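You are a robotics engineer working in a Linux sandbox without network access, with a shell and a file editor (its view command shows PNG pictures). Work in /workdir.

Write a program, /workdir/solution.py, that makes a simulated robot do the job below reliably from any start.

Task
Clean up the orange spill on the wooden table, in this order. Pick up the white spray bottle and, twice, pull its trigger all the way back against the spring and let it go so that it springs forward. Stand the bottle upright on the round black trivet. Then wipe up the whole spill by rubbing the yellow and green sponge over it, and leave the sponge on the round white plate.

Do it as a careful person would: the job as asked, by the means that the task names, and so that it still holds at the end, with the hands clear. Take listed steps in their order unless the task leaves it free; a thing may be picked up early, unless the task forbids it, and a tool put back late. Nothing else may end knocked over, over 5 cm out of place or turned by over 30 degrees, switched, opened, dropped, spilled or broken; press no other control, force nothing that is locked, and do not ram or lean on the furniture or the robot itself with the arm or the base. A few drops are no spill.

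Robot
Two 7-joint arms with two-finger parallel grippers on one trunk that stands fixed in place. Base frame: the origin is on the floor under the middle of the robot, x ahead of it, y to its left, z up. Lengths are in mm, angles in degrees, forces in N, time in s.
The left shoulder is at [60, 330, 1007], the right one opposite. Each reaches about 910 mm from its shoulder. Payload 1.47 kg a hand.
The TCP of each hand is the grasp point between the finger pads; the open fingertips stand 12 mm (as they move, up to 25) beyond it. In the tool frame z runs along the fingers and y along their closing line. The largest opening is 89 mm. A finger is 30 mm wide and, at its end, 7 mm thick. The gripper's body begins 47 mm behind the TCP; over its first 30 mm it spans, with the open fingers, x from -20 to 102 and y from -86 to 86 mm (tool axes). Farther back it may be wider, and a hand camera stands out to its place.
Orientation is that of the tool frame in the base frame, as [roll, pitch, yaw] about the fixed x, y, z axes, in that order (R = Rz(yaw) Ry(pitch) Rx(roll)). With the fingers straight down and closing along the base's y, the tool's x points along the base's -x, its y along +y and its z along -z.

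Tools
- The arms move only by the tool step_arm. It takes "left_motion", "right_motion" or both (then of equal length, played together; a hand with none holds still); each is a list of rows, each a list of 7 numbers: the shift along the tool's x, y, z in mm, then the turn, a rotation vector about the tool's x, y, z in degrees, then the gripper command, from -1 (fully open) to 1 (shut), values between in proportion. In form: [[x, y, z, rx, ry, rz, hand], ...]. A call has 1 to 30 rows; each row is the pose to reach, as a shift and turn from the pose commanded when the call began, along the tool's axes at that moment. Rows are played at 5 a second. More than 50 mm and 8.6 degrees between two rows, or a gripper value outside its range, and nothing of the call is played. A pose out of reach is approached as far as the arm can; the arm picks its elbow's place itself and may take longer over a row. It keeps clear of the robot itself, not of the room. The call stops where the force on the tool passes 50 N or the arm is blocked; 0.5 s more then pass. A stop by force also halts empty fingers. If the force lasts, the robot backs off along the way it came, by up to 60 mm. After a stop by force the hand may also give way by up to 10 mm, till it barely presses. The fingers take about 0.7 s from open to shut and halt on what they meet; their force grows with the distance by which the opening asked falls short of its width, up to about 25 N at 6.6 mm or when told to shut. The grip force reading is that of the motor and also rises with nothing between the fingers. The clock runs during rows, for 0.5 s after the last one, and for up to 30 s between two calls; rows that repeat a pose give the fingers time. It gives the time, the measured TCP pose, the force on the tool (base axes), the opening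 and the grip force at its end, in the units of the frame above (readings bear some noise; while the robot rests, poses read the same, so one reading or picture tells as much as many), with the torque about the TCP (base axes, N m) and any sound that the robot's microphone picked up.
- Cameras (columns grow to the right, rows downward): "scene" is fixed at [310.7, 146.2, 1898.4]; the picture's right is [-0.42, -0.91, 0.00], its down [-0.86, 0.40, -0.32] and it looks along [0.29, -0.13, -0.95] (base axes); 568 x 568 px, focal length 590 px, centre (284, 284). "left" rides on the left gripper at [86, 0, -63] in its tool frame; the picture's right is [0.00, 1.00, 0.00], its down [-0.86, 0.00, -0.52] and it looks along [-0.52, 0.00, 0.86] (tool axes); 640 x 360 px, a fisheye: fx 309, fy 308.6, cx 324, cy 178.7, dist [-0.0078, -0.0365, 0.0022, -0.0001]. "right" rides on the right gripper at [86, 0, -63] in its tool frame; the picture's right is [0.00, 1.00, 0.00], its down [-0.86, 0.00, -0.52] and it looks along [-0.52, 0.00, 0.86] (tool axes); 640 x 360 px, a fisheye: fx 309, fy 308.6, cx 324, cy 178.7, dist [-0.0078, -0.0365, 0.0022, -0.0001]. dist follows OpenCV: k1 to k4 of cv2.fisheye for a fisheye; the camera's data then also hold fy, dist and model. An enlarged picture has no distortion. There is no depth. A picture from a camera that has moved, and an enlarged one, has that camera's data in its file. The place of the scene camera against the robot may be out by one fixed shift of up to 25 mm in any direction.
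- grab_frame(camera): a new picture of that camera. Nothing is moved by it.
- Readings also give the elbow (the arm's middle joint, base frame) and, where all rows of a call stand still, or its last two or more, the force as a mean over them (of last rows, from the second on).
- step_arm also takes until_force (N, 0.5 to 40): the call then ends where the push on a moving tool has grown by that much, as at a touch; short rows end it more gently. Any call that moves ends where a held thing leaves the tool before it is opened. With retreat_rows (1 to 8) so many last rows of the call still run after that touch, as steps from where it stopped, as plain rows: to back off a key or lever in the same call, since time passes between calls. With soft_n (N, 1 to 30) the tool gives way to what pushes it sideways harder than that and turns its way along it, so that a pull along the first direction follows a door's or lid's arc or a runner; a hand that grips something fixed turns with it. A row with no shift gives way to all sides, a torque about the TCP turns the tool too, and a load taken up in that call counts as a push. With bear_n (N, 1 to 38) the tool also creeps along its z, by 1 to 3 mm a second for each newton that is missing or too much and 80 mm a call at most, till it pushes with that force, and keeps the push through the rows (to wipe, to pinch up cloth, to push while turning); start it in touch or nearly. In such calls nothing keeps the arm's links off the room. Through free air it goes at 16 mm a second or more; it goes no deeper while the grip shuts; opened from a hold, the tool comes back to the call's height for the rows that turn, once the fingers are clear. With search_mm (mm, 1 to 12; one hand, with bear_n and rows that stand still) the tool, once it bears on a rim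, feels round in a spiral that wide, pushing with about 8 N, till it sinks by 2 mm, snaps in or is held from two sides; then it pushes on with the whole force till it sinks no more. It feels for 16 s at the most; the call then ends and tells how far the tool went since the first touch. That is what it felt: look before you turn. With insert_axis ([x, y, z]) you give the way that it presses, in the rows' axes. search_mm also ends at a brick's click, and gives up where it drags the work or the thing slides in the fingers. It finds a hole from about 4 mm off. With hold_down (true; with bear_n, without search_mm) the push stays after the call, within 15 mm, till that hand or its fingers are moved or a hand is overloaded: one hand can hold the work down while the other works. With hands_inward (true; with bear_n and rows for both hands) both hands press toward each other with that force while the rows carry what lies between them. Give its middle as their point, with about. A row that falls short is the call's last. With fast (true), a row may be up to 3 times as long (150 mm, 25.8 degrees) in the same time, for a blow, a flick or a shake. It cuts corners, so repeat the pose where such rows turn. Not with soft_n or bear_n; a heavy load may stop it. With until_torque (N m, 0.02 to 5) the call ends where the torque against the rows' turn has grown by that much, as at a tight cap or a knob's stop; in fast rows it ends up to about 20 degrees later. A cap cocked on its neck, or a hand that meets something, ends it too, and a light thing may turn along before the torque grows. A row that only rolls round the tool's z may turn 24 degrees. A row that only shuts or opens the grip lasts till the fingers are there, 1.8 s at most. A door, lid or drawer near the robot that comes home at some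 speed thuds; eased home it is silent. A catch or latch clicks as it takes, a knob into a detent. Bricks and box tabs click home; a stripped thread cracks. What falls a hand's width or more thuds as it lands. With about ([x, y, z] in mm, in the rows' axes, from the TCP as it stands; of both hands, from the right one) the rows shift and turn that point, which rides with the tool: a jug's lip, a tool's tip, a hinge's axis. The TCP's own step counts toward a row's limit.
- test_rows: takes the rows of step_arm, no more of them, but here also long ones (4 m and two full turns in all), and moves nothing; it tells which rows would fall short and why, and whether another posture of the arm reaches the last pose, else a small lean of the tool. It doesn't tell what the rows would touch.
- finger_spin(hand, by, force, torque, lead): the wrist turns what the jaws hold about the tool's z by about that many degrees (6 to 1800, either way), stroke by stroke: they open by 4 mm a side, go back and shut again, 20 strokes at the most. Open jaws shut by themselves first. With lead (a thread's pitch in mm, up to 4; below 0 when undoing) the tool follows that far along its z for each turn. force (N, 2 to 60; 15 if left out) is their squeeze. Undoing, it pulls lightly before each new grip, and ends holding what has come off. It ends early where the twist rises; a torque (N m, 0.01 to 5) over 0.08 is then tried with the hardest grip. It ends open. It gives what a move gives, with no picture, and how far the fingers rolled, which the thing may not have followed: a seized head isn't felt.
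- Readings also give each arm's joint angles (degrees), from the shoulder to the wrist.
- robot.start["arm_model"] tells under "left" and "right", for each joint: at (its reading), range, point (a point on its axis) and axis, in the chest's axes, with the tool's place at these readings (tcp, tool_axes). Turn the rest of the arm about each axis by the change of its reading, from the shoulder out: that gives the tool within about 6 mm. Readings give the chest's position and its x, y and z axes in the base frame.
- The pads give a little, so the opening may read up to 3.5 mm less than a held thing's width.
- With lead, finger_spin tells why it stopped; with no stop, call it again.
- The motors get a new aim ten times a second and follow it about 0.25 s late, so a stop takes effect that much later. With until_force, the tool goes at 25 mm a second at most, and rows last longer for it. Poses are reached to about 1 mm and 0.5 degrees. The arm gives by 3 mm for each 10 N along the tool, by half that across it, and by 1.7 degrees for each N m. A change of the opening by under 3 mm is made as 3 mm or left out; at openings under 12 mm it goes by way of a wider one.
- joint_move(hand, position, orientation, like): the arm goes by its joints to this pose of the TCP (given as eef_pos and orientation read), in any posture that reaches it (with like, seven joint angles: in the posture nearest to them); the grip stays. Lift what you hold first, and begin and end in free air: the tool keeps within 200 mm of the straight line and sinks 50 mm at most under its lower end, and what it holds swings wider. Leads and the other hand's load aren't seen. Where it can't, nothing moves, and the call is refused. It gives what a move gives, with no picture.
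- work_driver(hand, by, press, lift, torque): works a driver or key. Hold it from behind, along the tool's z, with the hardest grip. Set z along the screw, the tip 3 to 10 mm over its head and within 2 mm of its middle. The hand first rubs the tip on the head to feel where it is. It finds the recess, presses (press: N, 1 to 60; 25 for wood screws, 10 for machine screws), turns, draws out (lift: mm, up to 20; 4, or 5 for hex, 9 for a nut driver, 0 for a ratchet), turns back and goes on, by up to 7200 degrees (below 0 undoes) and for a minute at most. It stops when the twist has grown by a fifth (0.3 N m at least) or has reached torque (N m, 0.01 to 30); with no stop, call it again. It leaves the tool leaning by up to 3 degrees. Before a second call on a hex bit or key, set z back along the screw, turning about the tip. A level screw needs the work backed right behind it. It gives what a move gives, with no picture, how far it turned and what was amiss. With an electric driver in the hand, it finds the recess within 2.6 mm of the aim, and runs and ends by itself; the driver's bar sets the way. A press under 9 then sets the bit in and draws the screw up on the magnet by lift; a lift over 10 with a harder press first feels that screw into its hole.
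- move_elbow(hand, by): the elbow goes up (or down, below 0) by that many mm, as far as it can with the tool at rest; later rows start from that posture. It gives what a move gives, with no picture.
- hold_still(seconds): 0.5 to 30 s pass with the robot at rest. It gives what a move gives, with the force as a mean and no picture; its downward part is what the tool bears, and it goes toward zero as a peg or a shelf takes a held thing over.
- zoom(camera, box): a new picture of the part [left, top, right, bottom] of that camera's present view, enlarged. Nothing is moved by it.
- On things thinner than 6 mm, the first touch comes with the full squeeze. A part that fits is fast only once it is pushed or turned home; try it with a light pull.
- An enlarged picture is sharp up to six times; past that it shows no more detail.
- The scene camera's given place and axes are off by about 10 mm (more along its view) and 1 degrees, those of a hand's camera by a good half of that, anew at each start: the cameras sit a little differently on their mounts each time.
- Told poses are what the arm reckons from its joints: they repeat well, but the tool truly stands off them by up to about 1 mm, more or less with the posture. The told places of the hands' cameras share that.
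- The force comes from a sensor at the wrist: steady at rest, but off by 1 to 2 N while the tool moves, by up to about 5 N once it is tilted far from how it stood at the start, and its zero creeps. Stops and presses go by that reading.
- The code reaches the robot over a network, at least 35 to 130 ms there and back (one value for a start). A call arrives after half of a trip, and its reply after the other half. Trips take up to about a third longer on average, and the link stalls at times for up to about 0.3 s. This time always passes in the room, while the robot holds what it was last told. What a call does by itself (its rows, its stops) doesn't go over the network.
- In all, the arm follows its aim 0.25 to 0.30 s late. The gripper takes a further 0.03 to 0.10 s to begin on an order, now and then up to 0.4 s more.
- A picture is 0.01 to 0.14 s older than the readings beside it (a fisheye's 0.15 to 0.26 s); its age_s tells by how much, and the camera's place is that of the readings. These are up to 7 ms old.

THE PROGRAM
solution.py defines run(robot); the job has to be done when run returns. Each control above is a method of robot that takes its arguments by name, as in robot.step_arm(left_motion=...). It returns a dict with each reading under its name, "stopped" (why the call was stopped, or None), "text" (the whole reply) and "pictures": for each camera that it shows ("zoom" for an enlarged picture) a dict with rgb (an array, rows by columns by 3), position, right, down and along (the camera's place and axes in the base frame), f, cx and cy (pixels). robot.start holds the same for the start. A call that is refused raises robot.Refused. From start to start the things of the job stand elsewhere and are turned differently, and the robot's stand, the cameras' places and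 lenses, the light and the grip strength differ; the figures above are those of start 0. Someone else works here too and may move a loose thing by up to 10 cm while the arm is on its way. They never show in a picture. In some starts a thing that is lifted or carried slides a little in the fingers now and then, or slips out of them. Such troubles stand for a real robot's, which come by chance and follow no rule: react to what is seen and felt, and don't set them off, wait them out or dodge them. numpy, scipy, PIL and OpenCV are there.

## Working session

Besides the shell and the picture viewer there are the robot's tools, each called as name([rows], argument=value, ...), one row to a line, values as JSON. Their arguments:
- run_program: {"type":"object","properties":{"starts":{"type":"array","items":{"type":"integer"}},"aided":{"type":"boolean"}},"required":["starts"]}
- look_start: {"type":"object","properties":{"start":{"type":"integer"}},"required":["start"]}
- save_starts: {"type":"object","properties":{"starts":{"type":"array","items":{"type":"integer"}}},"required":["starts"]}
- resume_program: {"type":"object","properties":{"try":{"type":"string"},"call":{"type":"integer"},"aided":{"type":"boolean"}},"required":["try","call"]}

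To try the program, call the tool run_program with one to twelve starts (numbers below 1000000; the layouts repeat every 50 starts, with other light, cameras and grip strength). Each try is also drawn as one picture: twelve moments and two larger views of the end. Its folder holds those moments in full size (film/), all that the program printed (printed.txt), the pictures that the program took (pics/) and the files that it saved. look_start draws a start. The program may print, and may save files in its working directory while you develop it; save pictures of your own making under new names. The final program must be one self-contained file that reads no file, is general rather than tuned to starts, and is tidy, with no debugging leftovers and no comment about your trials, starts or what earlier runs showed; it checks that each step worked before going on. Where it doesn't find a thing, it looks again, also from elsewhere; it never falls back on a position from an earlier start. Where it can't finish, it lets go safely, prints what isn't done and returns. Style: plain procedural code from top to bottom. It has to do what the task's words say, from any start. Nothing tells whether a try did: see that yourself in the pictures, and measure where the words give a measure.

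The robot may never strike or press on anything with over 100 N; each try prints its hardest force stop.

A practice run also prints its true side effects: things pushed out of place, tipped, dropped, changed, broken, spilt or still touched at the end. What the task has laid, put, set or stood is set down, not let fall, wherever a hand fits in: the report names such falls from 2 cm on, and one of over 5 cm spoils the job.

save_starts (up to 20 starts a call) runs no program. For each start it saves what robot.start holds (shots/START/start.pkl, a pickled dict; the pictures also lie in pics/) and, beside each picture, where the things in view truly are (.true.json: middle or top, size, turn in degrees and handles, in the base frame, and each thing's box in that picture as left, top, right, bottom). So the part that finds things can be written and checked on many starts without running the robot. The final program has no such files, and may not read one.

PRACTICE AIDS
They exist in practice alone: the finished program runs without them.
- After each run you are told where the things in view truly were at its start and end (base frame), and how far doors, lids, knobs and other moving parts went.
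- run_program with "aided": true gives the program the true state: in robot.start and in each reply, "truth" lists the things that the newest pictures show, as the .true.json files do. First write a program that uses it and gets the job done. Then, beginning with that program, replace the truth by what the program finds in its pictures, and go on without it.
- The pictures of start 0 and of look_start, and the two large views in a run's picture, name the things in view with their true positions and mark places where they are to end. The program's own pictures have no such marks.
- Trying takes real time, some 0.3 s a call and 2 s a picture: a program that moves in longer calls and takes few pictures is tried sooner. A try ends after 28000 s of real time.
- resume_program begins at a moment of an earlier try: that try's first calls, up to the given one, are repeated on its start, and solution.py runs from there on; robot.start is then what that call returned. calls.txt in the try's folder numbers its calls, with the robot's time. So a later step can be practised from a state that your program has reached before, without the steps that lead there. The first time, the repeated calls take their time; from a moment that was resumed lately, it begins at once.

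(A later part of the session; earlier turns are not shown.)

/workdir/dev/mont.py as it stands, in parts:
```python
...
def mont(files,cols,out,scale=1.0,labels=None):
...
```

```bash
cd /workdir; ls; ls dev runs; cat dev/lib.py
```

```text
dev
pics
runs
shots
solution.py
start0
dev:
aided1.py
c1.py
c2.py
c3.py
k1.py
kin.py
lib.py
m1.png
m2.png
mont.py
rect.py

runs:
002_start3
003_start3
004_start3
005_start0
005_start1
005_start2
005_start4
005_start5
005_start6
005_start7
005_start8
006_start0
006_start1
006_start2
006_start4
006_start5
006_start6
006_start7
006_start8
import numpy as np, cv2, pickle, time
from scipy.spatial.transform import Rotation as Rot

S = {"r": None, "grip": {"left": -1.0, "right": -1.0}}

def pose(hand):
    r = S["r"]
    return np.array(r[hand + "_eef_pos"], float), Rot.from_euler("xyz", r[hand + "_orientation"], degrees=True).as_matrix()

def frame(z, x):
    z = np.array(z, float); z /= np.linalg.norm(z)
    x = np.array(x, float); x -= z * (x @ z); x /= np.linalg.norm(x)
    return np.column_stack([x, np.cross(z, x), z])

def down(yaw):
    a = np.radians(yaw)
    return frame([0, 0, -1], [-np.cos(a), -np.sin(a), 0])

def rows_to(hand, p, R, step=40, turn=8, g=None):
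    p0, R0 = pose(hand)
    d = R0.T @ (np.array(p, float) - p0)
    w = Rot.from_matrix(R0.T @ R).as_rotvec(degrees=True)
    n = max(1, int(np.ceil(max(np.linalg.norm(d) / step, np.linalg.norm(w) / turn))))
    g = S["grip"][hand] if g is None else g
    return [[*map(float, d * k / n), *map(float, w * k / n), g] for k in range(1, n + 1)]

def move(robot, hand, p, R=None, step=40, turn=8, **kw):
    if R is None: R = pose(hand)[1]
    for _ in range(6):
        rows = rows_to(hand, p, R, step, turn)
        S["r"] = robot.step_arm(**{hand + "_motion": rows[:30]}, **kw)
        if len(rows) <= 30 or S["r"]["stopped"]: break
    q, Q = pose(hand)
    print("move", hand, np.round(p), "err", np.round(q - p, 1), round(float(np.degrees(Rot.from_matrix(Q.T @ R).magnitude())), 1), S["r"]["stopped"], S["r"][hand + "_joint angles"], "F", S["r"][hand + "_force"], "t", S["r"]["t"])
    return S["r"]

def grip(robot, hand, g, n=1):
    S["grip"][hand] = g
    S["r"] = r = robot.step_arm(**{hand + "_motion": [[0, 0, 0, 0, 0, 0, g]] * n})
    print("grip", hand, g, "gap", r[hand + "_finger_gap"], r[hand + "_finger_force"], "F", r["left_force"], r["right_force"], "T", r["left_torque"], r["right_torque"], r["stopped"])
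    return r

def project(cam, P):
    d = np.atleast_2d(np.array(P, float)) - cam["position"]
    x, y, z = d @ cam["right"], d @ cam["down"], d @ cam["along"]
    if cam.get("model") == "fisheye":
        r = np.hypot(x, y) + 1e-9
        th = np.arctan2(r, z); k = cam["dist"]
        td = th * (1 + k[0] * th**2 + k[1] * th**4 + k[2] * th**6 + k[3] * th**8)
        return np.column_stack([cam["cx"] + cam["f"] * td * x / r, cam["cy"] + cam["fy"] * td * y / r])
    return np.column_stack([cam["cx"] + cam["f"] * x / z, cam["cy"] + cam.get("fy", cam["f"]) * y / z])

def truth(r, name):
    for t in r["truth"]:
        if t["name"] == name: return t

AZ = {"left": -180.0, "right": 180.0}

def aim(az, tilt):
    a, t = np.radians([az, tilt])
    z = np.array([np.cos(a) * np.cos(t), np.sin(a) * np.cos(t), -np.sin(t)])
    x = np.array([np.cos(a) * np.sin(t), np.sin(a) * np.sin(t), np.cos(t)])
    return np.column_stack([x, np.cross(z, x), z])

def state(hand):
    p, R = pose(hand)
    az = np.degrees(np.arctan2(R[0, 1], -R[1, 1]))
    az = AZ[hand] + (az - AZ[hand] + 180) % 360 - 180
    AZ[hand] = az
    return np.r_[p, az, np.degrees(np.arctan2(-R[2, 2], R[2, 0]))]

def go(robot, step=30, turn=7, test=False, kw={}, **goals):
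    s0 = {h: state(h) for h in goals}
    goals = {h: np.array(g, float) for h, g in goals.items()}
    n = 1
    for h, g in goals.items():
        d = g - s0[h]
        n = max(n, int(np.ceil(max(np.linalg.norm(d[:3]) / step, np.hypot(d[3], d[4]) / turn))))
    for k0 in range(0, n, 24):
        motion = {}
        for h, g in goals.items():
            p, R = pose(h)
            rows = []
            for k in range(k0 + 1, min(n, k0 + 24) + 1):
                s = s0[h] + (g - s0[h]) * k / n
                rows.append([*map(float, R.T @ (s[:3] - p)), *map(float, Rot.from_matrix(R.T @ aim(*s[3:])).as_rotvec(degrees=True)), S["grip"][h]])
            motion[h + "_motion"] = rows
        if test:
            print("TEST", goals, robot.test_rows(**motion)["text"]); return
        S["r"] = r = robot.step_arm(**motion, **kw)
        for h in goals: state(h)
        if r["stopped"]: break
    for h, g in goals.items():
        print("go", h, np.round(g).tolist(), "err", np.round(state(h) - g, 1).tolist(), r["stopped"], r[h + "_joint angles"], "elbow", r[h + "_elbow"], "F", r[h + "_force"], "T", r[h + "_torque"], "gap", r[h + "_finger_gap"], "t", r["t"])
    return r

def shot(robot, camname, centre, half, name):
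    r = robot.grab_frame(camera=camname)
    cam = r["pictures"][camname]
    pts = np.array(centre) + half * np.array([[i, j, k] for i in (-1, 1) for j in (-1, 1) for k in (-1, 1)])
    uv = project(cam, pts)
    H, W = cam["rgb"].shape[:2]
    box = [int(max(0, uv[:,0].min())), int(max(0, uv[:,1].min())), int(min(W, uv[:,0].max())), int(min(H, uv[:,1].max()))]
    z = robot.zoom(camera=camname, box=box)
    pickle.dump({"full": cam, "zoom": z["pictures"]["zoom"], "truth": r.get("truth"), "r": {k: v for k, v in r.items() if k != "pictures"}, "S": {k: v for k, v in S["r"].items() if k != "pictures"}}, open(name + ".pkl", "wb"))
    return r

def ortho(cam, x0, x1, y0, y1, z, res):
    X, Y = np.meshgrid(np.arange(x0, x1, res), np.arange(y0, y1, res), indexing="ij")
    P = np.stack([X, Y, np.full_like(X, z, dtype=float)], -1).reshape(-1, 3)
    uv = project(cam, P).reshape(X.shape + (2,)).astype(np.float32)
    return cv2.remap(cam["rgb"], uv[..., 0] - .5, uv[..., 1] - .5, cv2.INTER_LINEAR)
```

```bash
cd /workdir; cat dev/aided1.py; cat dev/c2.py; cat dev/mont.py; cat dev/kin.py
```

```text
import numpy as np, cv2, pickle, time
from scipy.spatial.transform import Rotation as Rot

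S = {"r": None, "grip": {"left": -1.0, "right": -1.0}}

def pose(hand):
    r = S["r"]
    return np.array(r[hand + "_eef_pos"], float), Rot.from_euler("xyz", r[hand + "_orientation"], degrees=True).as_matrix()

def frame(z, x):
    z = np.array(z, float); z /= np.linalg.norm(z)
    x = np.array(x, float); x -= z * (x @ z); x /= np.linalg.norm(x)
    return np.column_stack([x, np.cross(z, x), z])

def down(yaw):
    a = np.radians(yaw)
    return frame([0, 0, -1], [-np.cos(a), -np.sin(a), 0])

def rows_to(hand, p, R, step=40, turn=8, g=None):
    p0, R0 = pose(hand)
    d = R0.T @ (np.array(p, float) - p0)
    w = Rot.from_matrix(R0.T @ R).as_rotvec(degrees=True)
    n = max(1, int(np.ceil(max(np.linalg.norm(d) / step, np.linalg.norm(w) / turn))))
    g = S["grip"][hand] if g is None else g
    return [[*map(float, d * k / n), *map(float, w * k / n), g] for k in range(1, n + 1)]

def move(robot, hand, p, R=None, step=40, turn=8, **kw):
    if R is None: R = pose(hand)[1]
    for _ in range(6):
        rows = rows_to(hand, p, R, step, turn)
        S["r"] = robot.step_arm(**{hand + "_motion": rows[:30]}, **kw)
        if len(rows) <= 30 or S["r"]["stopped"]: break
    q, Q = pose(hand)
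    print("move", hand, np.round(p), "err", np.round(q - p, 1), round(float(np.degrees(Rot.from_matrix(Q.T @ R).magnitude())), 1), S["r"]["stopped"], S["r"][hand + "_joint angles"], "F", S["r"][hand + "_force"], "t", S["r"]["t"])
    return S["r"]

def grip(robot, hand, g, n=1):
    S["grip"][hand] = g
    S["r"] = r = robot.step_arm(**{hand + "_motion": [[0, 0, 0, 0, 0, 0, g]] * n})
    print("grip", hand, g, "gap", r[hand + "_finger_gap"], r[hand + "_finger_force"], "F", r["left_force"], r["right_force"], "T", r["left_torque"], r["right_torque"], r["stopped"])
    return r

def project(cam, P):
    d = np.atleast_2d(np.array(P, float)) - cam["position"]
    x, y, z = d @ cam["right"], d @ cam["down"], d @ cam["along"]
    if cam.get("model") == "fisheye":
        r = np.hypot(x, y) + 1e-9
        th = np.arctan2(r, z); k = cam["dist"]
        td = th * (1 + k[0] * th**2 + k[1] * th**4 + k[2] * th**6 + k[3] * th**8)
        return np.column_stack([cam["cx"] + cam["f"] * td * x / r, cam["cy"] + cam["fy"] * td * y / r])
    return np.column_stack([cam["cx"] + cam["f"] * x / z, cam["cy"] + cam.get("fy", cam["f"]) * y / z])

def truth(r, name):
    for t in r["truth"]:
        if t["name"] == name: return t

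AZ = {"left": -180.0, "right": 180.0}

def aim(az, tilt):
    a, t = np.radians([az, tilt])
    z = np.array([np.cos(a) * np.cos(t), np.sin(a) * np.cos(t), -np.sin(t)])
    x = np.array([np.cos(a) * np.sin(t), np.sin(a) * np.sin(t), np.cos(t)])
    return np.column_stack([x, np.cross(z, x), z])

def state(hand):
    p, R = pose(hand)
    az = np.degrees(np.arctan2(R[0, 1], -R[1, 1]))
    az = AZ[hand] + (az - AZ[hand] + 180) % 360 - 180
    AZ[hand] = az
    return np.r_[p, az, np.degrees(np.arctan2(-R[2, 2], R[2, 0]))]

def go(robot, step=30, turn=7, test=False, kw={}, **goals):
    s0 = {h: state(h) for h in goals}
    goals = {h: np.array(g, float) for h, g in goals.items()}
    n = 1
    for h, g in goals.items():
        d = g - s0[h]
        n = max(n, int(np.ceil(max(np.linalg.norm(d[:3]) / step, np.hypot(d[3], d[4]) / turn))))
    for k0 in range(0, n, 24):
        motion = {}
        for h, g in goals.items():
            p, R = pose(h)
            rows = []
            for k in range(k0 + 1, min(n, k0 + 24) + 1):
                s = s0[h] + (g - s0[h]) * k / n
                rows.append([*map(float, R.T @ (s[:3] - p)), *map(float, Rot.from_matrix(R.T @ aim(*s[3:])).as_rotvec(degrees=True)), S["grip"][h]])
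            motion[h + "_motion"] = rows
        if test:
            print("TEST", goals, robot.test_rows(**motion)["text"]); return
        S["r"] = r = robot.step_arm(**motion, **kw)
        for h in goals: state(h)
        if r["stopped"]: break
    for h, g in goals.items():
        print("go", h, np.round(g).tolist(), "err", np.round(state(h) - g, 1).tolist(), r["stopped"], r[h + "_joint angles"], "elbow", r[h + "_elbow"], "F", r[h + "_force"], "T", r[h + "_torque"], "gap", r[h + "_finger_gap"], "t", r["t"])
    return r

def shot(robot, camname, centre, half, name):
    r = robot.grab_frame(camera=camname)
    cam = r["pictures"][camname]
    pts = np.array(centre) + half * np.array([[i, j, k] for i in (-1, 1) for j in (-1, 1) for k in (-1, 1)])
    uv = project(cam, pts)
    H, W = cam["rgb"].shape[:2]
    box = [int(max(0, uv[:,0].min())), int(max(0, uv[:,1].min())), int(min(W, uv[:,0].max())), int(min(H, uv[:,1].max()))]
    z = robot.zoom(camera=camname, box=box)
    pickle.dump({"full": cam, "zoom": z["pictures"]["zoom"], "truth": r.get("truth"), "r": {k: v for k, v in r.items() if k != "pictures"}, "S": {k: v for k, v in S["r"].items() if k != "pictures"}}, open(name + ".pkl", "wb"))
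    return r

def ortho(cam, x0, x1, y0, y1, z, res):
    X, Y = np.meshgrid(np.arange(x0, x1, res), np.arange(y0, y1, res), indexing="ij")
    P = np.stack([X, Y, np.full_like(X, z, dtype=float)], -1).reshape(-1, 3)
    uv = project(cam, P).reshape(X.shape + (2,)).astype(np.float32)
    return cv2.remap(cam["rgb"], uv[..., 0] - .5, uv[..., 1] - .5, cv2.INTER_LINEAR)

T = {}
def wrap(a): return (a + 180) % 360 - 180
def see(robot, cam="scene", tag=""):
    r = robot.grab_frame(camera=cam)
    for t in r["truth"]: T[t["name"]] = t
    b = T["spray bottle"]
    print("  SEE", tag, S["r"]["t"], "bottle", b["centre"], b["yaw"], b["tilt"], "trig", T.get("spray bottle trigger", {}).get("now"), "sponge", T["sponge"]["centre"], T["sponge"]["top_z"], "trivet", T["trivet"]["centre"], "plate", T["side plate"]["centre"])
    return r

def run(robot):
    S["r"] = robot.start
    for t in robot.start["truth"]: T[t["name"]] = t
    for h, s in (("left", -1), ("right", 1)):
        print(h, robot.start[h + "_joint angles"], robot.start[h + "_orientation"])
        AZ[h] = s * 180 if robot.start[h + "_joint angles"][6] < 0 else -s * 180
    l, r = state("left"), state("right")
    l[2] = r[2] = 1250
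    go(robot, left=l, right=r)
    V = []
    for x, y, z, az, tilt in [(380, 220, 1230, 170, 90), (420, 250, 1230, 100, 80), (380, 250, 1250, 20, 45), (450, 330, 1200, 60, 45)]:
        go(robot, left=[x, y, z, -az, tilt], right=[x, -y, z, az, tilt])
        for h in ("left", "right"):
            r = robot.grab_frame(camera=h); cam = r["pictures"][h]
            u, v = project(cam, [620, 0, 860])[0]
            u = np.clip(u, 150, 490); v = np.clip(v, 150, 210)
            zm = robot.zoom(camera=h, box=[int(u - 150), int(v - 150), int(u + 150), int(v + 150)])
            V.append(dict(hand=h, full=cam, zoom=zm["pictures"]["zoom"], truth=r["truth"], r={k: v for k, v in r.items() if k != "pictures"}))
    go(robot, left=[380, 250, 1250, -20, 45], right=[380, -250, 1250, 20, 45])
    r = see(robot, tag="home")
    pickle.dump(dict(V=V, scene=r["pictures"]["scene"], start=robot.start), open("survey.pkl", "wb"))
    cam = [v for v in V if v["hand"] == "left"][2]["full"]
    o = cv2.cvtColor(ortho(cam, 450, 800, -150, 300, 860, 1), cv2.COLOR_RGB2HSV)
    n, lab, st, cen = cv2.connectedComponentsWithStats(((o[..., 0] < 20) & (o[..., 0] > 5) & (o[..., 1] > 120) & (o[..., 2] > 110)).astype(np.uint8))
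    k = 1 + np.argmax(st[1:, 4]); sp = cen[k][::-1] + [450, -150]; print("spill", sp, st[k])

    for attempt in range(3):
        def plan():
            b = T["spray bottle"]; c = np.array(b["centre"]); nu = wrap(b["yaw"] + 180)
            rad = np.degrees(np.arctan2(c[1] + 330, c[0] - 60))
            az = rad + (nu - rad + 90) % 180 - 90
            n = np.array([np.cos(np.radians(nu)), np.sin(np.radians(nu)), 0])
            return np.array([c[0], c[1], c[2] - 135 + 260]) - 3 * n, az, (1 if abs(wrap(az - nu)) < 90 else -1)
        g, az, sgn = plan()
        if T["spray bottle"]["tilt"] > 10: print("FALLEN"); break
        go(robot, right=[*(g - 100 * aim(az, 45)[:, 2]), az, 45])
        see(robot, "right", "pre")
        g, az, sgn = plan()
        go(robot, right=[*(g - 50 * aim(az, 45)[:, 2]), az, 45])
        go(robot, right=[*g, az, 45], step=20)
        see(robot, "right", "at")
        grip(robot, "right", 1)
        r = go(robot, right=[*(g + [0, 0, 40]), az, 45], step=10)
        see(robot, "right", "lifted")
        h = np.array([540, -90, 1160])
        if not r["stopped"]: r = go(robot, right=[*h, 45, 45], step=15, turn=5)
        see(robot, "right", "presented")
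        if r["stopped"] or r["right_force"][2] > -4:
            print("SLIP", r["text"]); see(robot, tag="slip"); grip(robot, "right", -1)
            s = state("right"); go(robot, right=[*(s[:3] - 100 * aim(*s[3:])[:, 2]), *s[3:]]); see(robot, "right"); continue
        z = aim(-45, 0)[:, 2]
        def pinch():
            t = T["spray bottle trigger"]; a = np.radians(T["spray bottle"]["yaw"])
            return np.array(t["pivot"]) + 26 * np.array([np.cos(a), np.sin(a), 0]) + [0, 0, -43]
        go(robot, left=[*(pinch() - 130 * z), -45, 0])
        shot(robot, "left", pinch() + [0, 0, 20], 60, "pinpre")
        see(robot, "left", "pinpre")
        go(robot, left=[*pinch(), -45, 0], step=15)
        for i in range(2):
            grip(robot, "left", 1, 3); see(robot, "left")
            grip(robot, "left", -1, 3); see(robot, "left")
        go(robot, left=[*(state("left")[:3] - 130 * z), -45, 0])
        go(robot, left=[380, 250, 1200, -20, 45])
        t = T["trivet"]["centre"]
        r = go(robot, right=[t[0], t[1], h[2], 10, 45], step=15, turn=5)
        see(robot, tag="over trivet"); t = T["trivet"]["centre"]
        if not r["stopped"]: r = go(robot, right=[t[0], t[1], h[2], 10, 45], step=15, turn=5)
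        if r["stopped"] or r["right_force"][2] > -4:
            print("SLIP", r["text"]); see(robot, tag="slip"); grip(robot, "right", -1)
            s = state("right"); go(robot, right=[*(s[:3] - 100 * aim(*s[3:])[:, 2]), *s[3:]]); see(robot, "right"); continue
        go(robot, right=[t[0], t[1], 1125, 10, 45], step=3, kw=dict(until_force=4))
        grip(robot, "right", -1)
        s = state("right")
        go(robot, right=[*(s[:3] - 100 * aim(10, 45)[:, 2]), 10, 45])
        break
    go(robot, right=[380, -300, 1270, 20, 45])
    see(robot, tag="bottle done")
    for attempt in range(3):
        def plan():
            c = np.array(T["sponge"]["corners"])[:, :2]
            e = max(c[1] - c[0], c[2] - c[1], key=np.linalg.norm)
            return [*c.mean(0)], (np.degrees(np.arctan2(e[1], e[0])) + 30 + 90) % 180 - 90 - 30
        c, az = plan()
        go(robot, left=[*c, 990, az, 90]); see(robot, "left", "sponge pre")
        c, az = plan()
        go(robot, left=[*c, 940, az, 90]); go(robot, left=[*c, T["sponge"]["top_z"] + 1, az, 90], step=15)
        see(robot, "left", "sponge at")
        grip(robot, "left", 1 - 2 * 45 / 89)
        r = go(robot, left=[*c, 935, az, 90], step=15)
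        if not r["stopped"]: r = go(robot, left=[sp[0] - 70, sp[1], 935, -90, 90], step=15)
        see(robot, "left", "sponge held")
        if not r["stopped"]:
            go(robot, left=[sp[0] - 70, sp[1], 885, -90, 90], step=5, kw=dict(until_force=3))
            for path in ([(0, -20), (90, -20), (90, 20), (0, 20), (0, 0)],):
                p, R = pose("left"); pts = []; a = np.zeros(2)
                for b in np.array(path, float):
                    n = int(np.ceil(np.linalg.norm(b - a) / 12)); pts += [a + (b - a) * k / n for k in range(1, n + 1)]; a = b
                S["r"] = r = robot.step_arm(left_motion=[[*map(float, R.T @ [*d, 0]), 0, 0, 0, S["grip"]["left"]] for d in pts], bear_n=5)
                print("wipe", r["stopped"], r["left_eef_pos"], r["left_force"], r["left_finger_gap"], r["left_finger_force"])
            see(robot, "left", "wiped")
        if not r["stopped"]: r = go(robot, left=[sp[0] - 70, sp[1], 940, -90, 90], step=15)
        t = T["side plate"]["centre"]
        if not r["stopped"]: r = go(robot, left=[t[0], t[1], 940, -30, 90], step=15)
        see(robot, "left", "over plate"); t = T["side plate"]["centre"]
        if not r["stopped"]: r = go(robot, left=[t[0], t[1], 940, -30, 90], step=15)
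        if r["stopped"]:
            print("SLIP", r["text"]); see(robot, "left", "slip"); grip(robot, "left", -1)
            s = state("left"); s[2] = 1000; go(robot, left=s); see(robot, "left"); continue
        go(robot, left=[t[0], t[1], 885, -30, 90], step=5, kw=dict(until_force=2))
        grip(robot, "left", -1)
        go(robot, left=[t[0], t[1], 1000, -30, 90], step=15)
        break
    go(robot, left=[450, 200, 1150, -20, 60])
    shot(robot, "left", [*sp, 860], 90, "end")

import sys
_run = run
def run(robot):
    old = sys.stdout
    sys.stdout = open("log.txt", "w", buffering=1)
    try: _run(robot)
    finally: sys.stdout = old
import sys; sys.path.insert(0,'dev')
from lib import *
from mont import mont
from scipy.optimize import least_squares
import itertools
def fix(cam,e):
    # e: shift (mm) and turn (deg) in the tool axes
    T=cam['mount']; R=Rot.from_rotvec(T@e[3:],degrees=True).as_matrix()
    c=dict(cam); c['position']=cam['position']+T@e[:3]
    for k in('right','down','along'): c[k]=R@cam[k]
    return c
X0,Y0,RES=400,-650,2.0
def grain(cam,z):
    X,Y=np.meshgrid(np.arange(X0,950,RES),np.arange(Y0,600,RES),indexing='ij')
    uv=project(cam,np.stack([X,Y,np.full_like(X,z)],-1).reshape(-1,3)).reshape(X.shape+(2,)).astype(np.float32)-.5
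    rgb=cv2.GaussianBlur(cam['rgb'].astype(np.float32),(0,0),0.7)
    o=cv2.remap(rgb,uv[...,0],uv[...,1],cv2.INTER_LINEAR,borderValue=(0,0,0))
    g=o[...,0]-o[...,2] if MODE==0 else o[...,0]-.6*o[...,2]
    g=cv2.GaussianBlur(g,(0,0),S1)-cv2.GaussianBlur(g,(0,0),S2)
    g/=np.sqrt(cv2.GaussianBlur(g*g,(0,0),5))+0.3
    return g,(o.sum(-1)>60)
MODE,S1,S2=int(sys.argv[1]),float(sys.argv[2]),float(sys.argv[3])
def calibrate(cams,verbose=False):
    names=sorted({c['name'] for c in cams}); x=np.zeros(6*len(names)+1); 
    def cur(x): return [fix(c,x[6*names.index(c['name']):][:6]) for c in cams]
    for reach,scale in((20,5.),(6,1.5),(3,1.)):
        cs=cur(x); z=860+x[-1]; G=[grain(c,z) for c in cs]; M=[]
        h=20
        for a,b in itertools.combinations(range(len(cs)),2):
            pa=[];pb=[]
            ok=cv2.blur((G[a][1]&G[b][1]).astype(np.float32),(2*h,2*h))>.99
            for i in range(h+reach,G[a][0].shape[0]-h-reach,24):
                for j in range(h+reach,G[a][0].shape[1]-h-reach,30):
                    if not ok[i,j]: continue
                    s=cv2.matchTemplate(G[b][0][i-h-reach:i+h+reach+1,j-h-reach:j+h+reach+1],G[a][0][i-h:i+h+1,j-h:j+h+1],cv2.TM_CCOEFF_NORMED)
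                    u,v=np.unravel_index(s.argmax(),s.shape)
                    if s[u,v]<.5 or not(0<u<2*reach and 0<v<2*reach): continue
                    du=.5*(s[u+1,v]-s[u-1,v])/(2*s[u,v]-s[u+1,v]-s[u-1,v]); dv=.5*(s[u,v+1]-s[u,v-1])/(2*s[u,v]-s[u,v+1]-s[u,v-1])
                    pa.append([X0+i*RES,Y0+j*RES,z]); pb.append([X0+(i+u-reach+du)*RES,Y0+(j+v-reach+dv)*RES,z])
            if pa:
                ray=lambda c,p:(np.array(p)-c['position'])@np.linalg.inv(np.array([c['right'],c['down'],c['along']]))
                M.append((a,b,ray(cs[a],pa),ray(cs[b],pb)))
        def res(x):
            cs=cur(x); out=[]
            def hit(c,r):
                d=r@np.array([c['right'],c['down'],c['along']]); return (c['position']+d*((860+x[-1]-c['position'][2])/d[:,2:]))[:,:2]
            for a,b,ra,rb in M: out.append((hit(cs[a],ra)-hit(cs[b],rb)).ravel())
            return np.r_[np.concatenate(out),x/np.r_[np.tile([20,20,20,2,2,2],len(names)),50]]
        s=least_squares(res,x,loss='cauchy',f_scale=scale,x_scale='jac'); x=s.x
        r=np.abs(s.fun)
        if verbose: print(len(r)//2,np.median(r).round(2),(r<1).mean().round(2),x.round(1).tolist())
    return x,len(r)//2,np.median(r)
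def cams_of(d,kind):
    cams=[]
    for v in d['V']:
        c=dict(v[kind]); f=v['full']; c['name']=v['hand']; c['mount']=np.column_stack([f['right'],f['down'],f['along']]); cams.append(c)
    c=dict(d['scene']); c['name']='scene'; c['mount']=np.eye(3); cams.append(c)
    return cams
if __name__=='__main__':
  for s in [0,1,2,4,5,6,7,8]:
    d=pickle.load(open(f'runs/006_start{s}/survey.pkl','rb'))
    for kind in['full','zoom']:
        t=time.time(); x,n,m=calibrate(cams_of(d,kind)); print(s,kind,n,m.round(2),x.round(1).tolist(),round(time.time()-t,1))
import cv2,numpy as np,sys
def mont(files,cols,out,scale=1.0,labels=None):
    ims=[]
    for i,f in enumerate(files):
        im=cv2.imread(f) if isinstance(f,str) else f.copy()
        if scale!=1: im=cv2.resize(im,None,fx=scale,fy=scale,interpolation=cv2.INTER_AREA if scale<1 else cv2.INTER_CUBIC)
        if labels: cv2.putText(im,str(labels[i]),(5,20),0,0.7,(0,0,255),2)
        ims.append(im)
    h=max(i.shape[0] for i in ims); w=max(i.shape[1] for i in ims)
    rows=(len(ims)+cols-1)//cols
    M=np.zeros((rows*h,cols*w,3),np.uint8)
    for i,im in enumerate(ims):
        M[i//cols*h:i//cols*h+im.shape[0],i%cols*w:i%cols*w+im.shape[1]]=im
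    cv2.imwrite(out,M)
import numpy as np, pickle
from scipy.spatial.transform import Rotation as Rot
D0=pickle.load(open('/workdir/shots/0/start.pkl','rb'))
def rotm(a,t):
    K=np.array([[0,-a[2],a[1]],[a[2],0,-a[0]],[-a[1],a[0],0]])
    return np.eye(3)+np.sin(t)*K+(1-np.cos(t))*K@K
def fk(hand,q):
    m=D0['arm_model'][hand]
    R=np.eye(3); t=np.array([0,0,1007.]); P=[];A=[]
    for i in range(7):
        a=np.array(m['axis'][i]); a/=np.linalg.norm(a); p=np.array(m['point'][i])
        P.append(R@p+t); A.append(R@a)
        Ri=rotm(a,np.radians(q[i]-m['at'][i]))
        t=t+R@(p-Ri@p); R=R@Ri
    return R@np.array(m['tcp'])+t, R@np.array(m['tool_axes']).T, np.array(P), np.array(A)
LIM=np.array(D0['arm_model']['left']['range'])
def ik(hand,p,R,q0,it=60,margin=5,pref=None):
    q=np.array(q0,float)
    for k in range(it):
        x,X,P,A=fk(hand,q)
        e=np.r_[(p-x)/300,Rot.from_matrix(R@X.T).as_rotvec()]
        if np.linalg.norm(e)<1e-3: return q,True
        J=np.vstack([np.cross(A,x-P).T/300,A.T])
        w=np.ones(7)
        for _ in range(2):
            dq=w*((J*w).T@np.linalg.solve((J*w)@(J*w).T+1e-3*np.eye(6),e))
            w[((q<=LIM[:,0]+margin)&(dq<0))|((q>=LIM[:,1]-margin)&(dq>0))]=0
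        dq*=min(1,0.3/np.abs(dq).max())
        q=np.clip(q+np.degrees(dq),LIM[:,0]+margin,LIM[:,1]-margin)
    return q,False
def aim(az,tilt,roll=0):
    a,t=np.radians([az,tilt])
    z=np.array([np.cos(a)*np.cos(t),np.sin(a)*np.cos(t),-np.sin(t)])
    x=np.array([np.cos(a)*np.sin(t),np.sin(a)*np.sin(t),np.cos(t)])
    return np.column_stack([x,np.cross(z,x),z])@rotm([0,0,1],np.radians(roll))
```

View /workdir/start0/pics/000_scene.png

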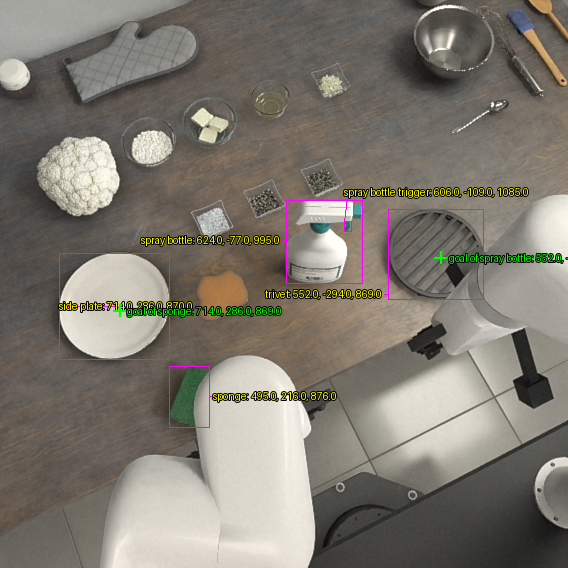

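```bash
cd /workdir; cat > dev/v1.py <<'E'
import sys; sys.path.insert(0,'dev')
from lib import *
from mont import mont
d=pickle.load(open('runs/006_start4/survey.pkl','rb'))
mont([v['full']['rgb'][...,::-1] for v in d['V']],2,'dev/m1.png')
print(d['V'][0]['truth'])
print({k:v for k,v in d['V'][0]['zoom'].items() if k!='rgb'})
print({k:v for k,v in d['V'][0]['full'].items() if k!='rgb'})
E
python dev/v1.py; ls runs/006_start4 runs/006_start4/pics | head -60
```

```text
[{'name': 'spray bottle', 'centre': [648.0, -71.0, 995.0], 'size': [111.0, 58.0, 270.0], 'yaw': -140.0, 'tilt': 0, 'foot_top_z': [860.0, 1130.0]}, {'name': 'spray bottle trigger', 'centre': [676.0, -47.0, 1085.0], 'handles': [[681.0, -43.0, 1080.0]], 'moves': 'turns', 'axis': [-0.64, 0.77, 0.0], 'pivot': [673.0, -50.0, 1108.0], 'now': -0.0, 'shut_open': [0.0, 20.0]}, {'name': 'trivet', 'centre': [515.0, -335.0, 869.0], 'size': [180.0, 180.0, 18.0], 'yaw': 113.0, 'tilt': 0, 'foot_top_z': [860.0, 878.0]}, {'name': 'sponge', 'centre': [511.0, -43.0, 876.0], 'corners': [[563.0, -29.0, 877.0], [478.0, 0.0, 889.0], [459.0, -57.0, 863.0], [544.0, -86.0, 863.0]], 'top_z': 892.0}, {'name': 'side plate', 'centre': [654.0, 255.0, 870.0], 'size': [200.0, 197.0, 20.0], 'yaw': -98.0, 'tilt': 0, 'foot_top_z': [860.0, 880.0]}]
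{'position': array([ 295.4,  206. , 1293.4]), 'right': array([-0.1702,  0.9854, -0.0013]), 'down': array([0.8446, 0.1467, 0.515 ]), 'along': array([ 0.5076,  0.0866, -0.8572]), 'f': 149.2, 'cx': 319.8, 'cy': 319.8, 'age_s': 0.199}
{'position': array([ 295.5,  206. , 1293.2]), 'right': array([-0.1703,  0.9854, -0.0014]), 'down': array([0.8448, 0.1468, 0.5146]), 'along': array([ 0.5072,  0.0864, -0.8575]), 'f': 309.0, 'cx': 324.0, 'cy': 178.7, 'fy': 308.6, 'dist': array([-0.0078, -0.0365,  0.0022, -0.0001]), 'model': 'fisheye', 'age_s': 0.229}
runs/006_start4:
calls.txt
end.pkl
film
film.png
log.txt
pics
pinpre.pkl
printed.txt
solution.py
survey.pkl

runs/006_start4/pics:
000_left.json
000_left.png
000_right.json
000_right.png
000_scene.json
000_scene.png
003_left.json
003_left.png
004_zoom.json
004_zoom.png
005_right.json
005_right.png
006_zoom.json
006_zoom.png
009_left.json
009_left.png
010_zoom.json
010_zoom.png
011_right.json
011_right.png
012_zoom.json
012_zoom.png
014_left.json
014_left.png
015_zoom.json
015_zoom.png
016_right.json
016_right.png
017_zoom.json
017_zoom.png
020_left.json
020_left.png
021_zoom.json
021_zoom.png
022_right.json
022_right.png
023_zoom.json
023_zoom.png
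025_scene.json
025_scene.png
027_right.json
027_right.png
030_right.json
030_right.png
034_right.json
034_right.png
036_right.json
```

View /workdir/dev/m1.png

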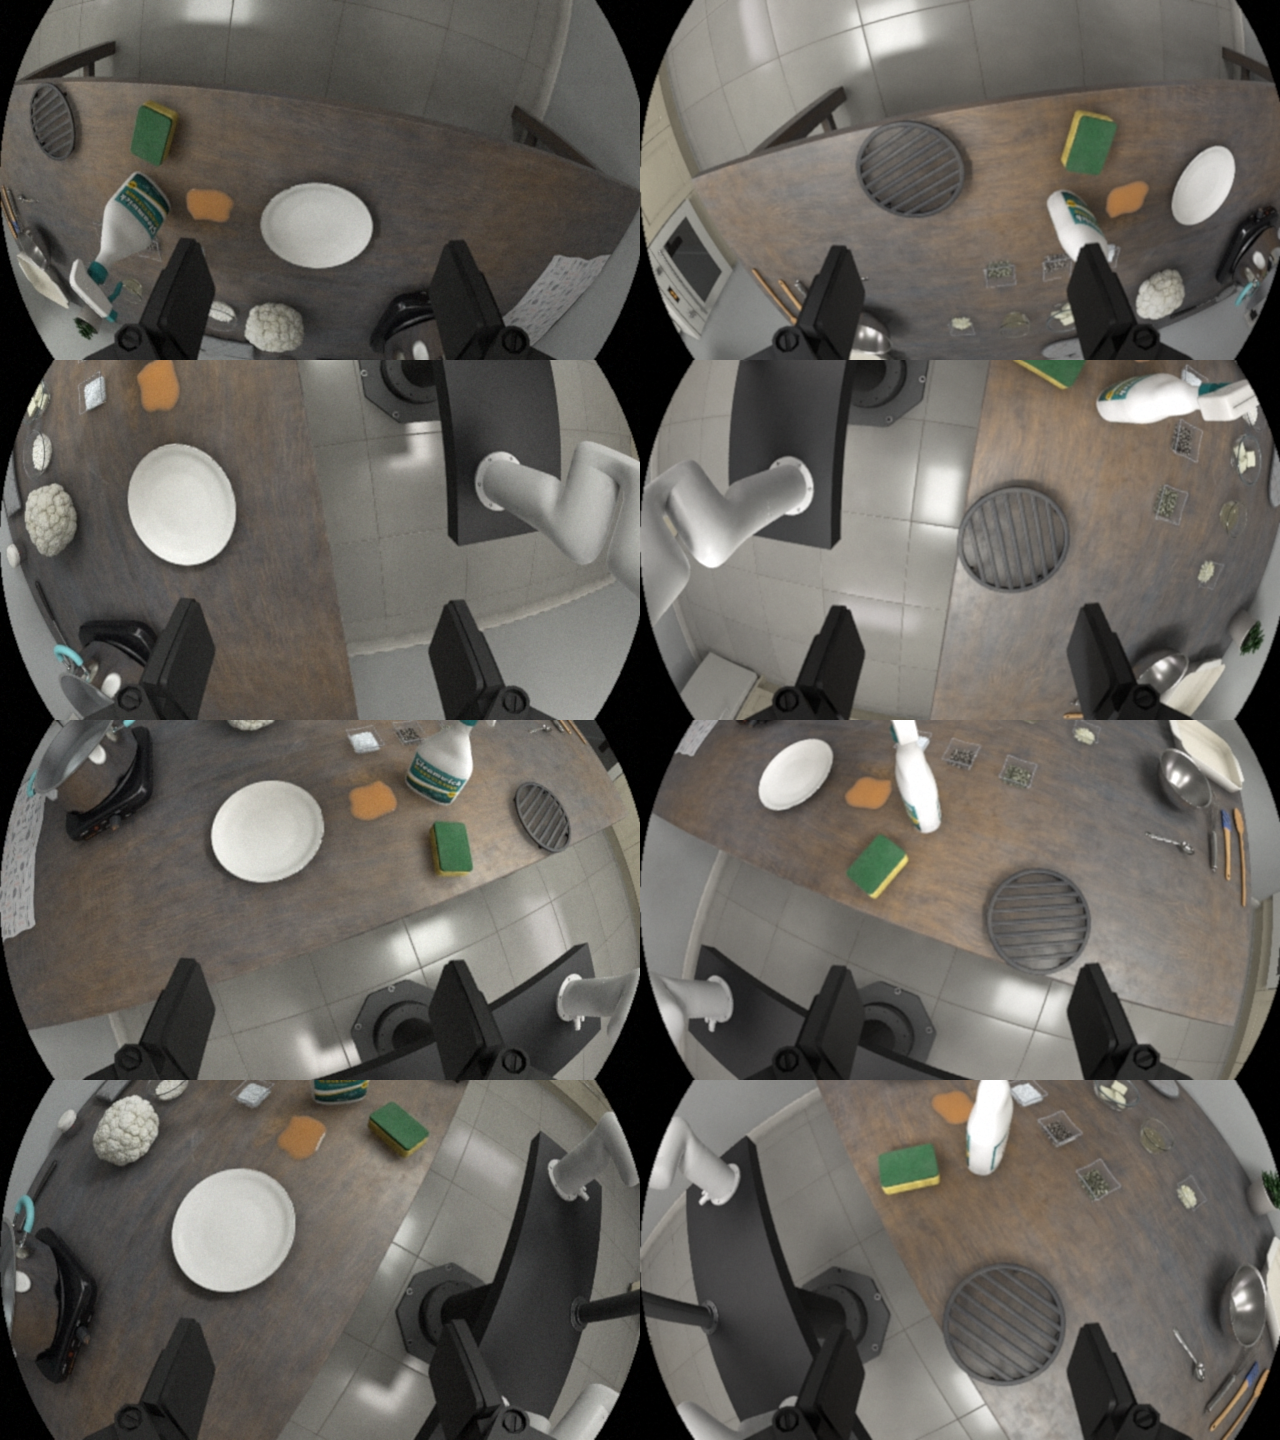

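```bash
cd /workdir; df -h . | tail -1; cat runs/006_start4/calls.txt | cut -c1-120 | sed -n 24,52p; python - <<'E'
import sys; sys.path.insert(0,'dev')
from mont import mont
import glob
fs=[]
for s in (0,4,5):
    r=sorted(glob.glob(f'runs/006_start{s}/pics/*_right.png'))
    l=[f for f in sorted(glob.glob(f'runs/006_start{s}/pics/*_left.png'))]
    fs+=[r[5],r[6],r[8],l[5]]
mont(fs,3,'dev/m1.png',scale=0.8,labels=[f[9:].replace('/pics/',' ') for f in fs])
E
```

```text
/dev/vda        252G  1.9G   80G   3% /
24 15.9 s step_arm
25 16.0 s grab_frame
26 16.9 s step_arm
27 18.1 s step_arm
28 18.2 s grab_frame
29 19.5 s step_arm
30 21.2 s step_arm
31 21.3 s grab_frame
32 23.6 s step_arm
33 23.7 s grab_frame
34 26.3 s step_arm
35 26.4 s grab_frame
36 26.4 s zoom
37 26.5 s grab_frame
38 28.9 s step_arm
39 30.4 s step_arm
40 30.5 s grab_frame
41 32.0 s step_arm
42 32.1 s grab_frame
43 33.7 s step_arm
44 33.7 s grab_frame
45 35.3 s step_arm
46 35.3 s grab_frame
47 36.9 s step_arm
48 39.5 s step_arm
49 43.5 s step_arm
50 43.5 s grab_frame
51 44.3 s step_arm
52 46.9 s step_arm
```

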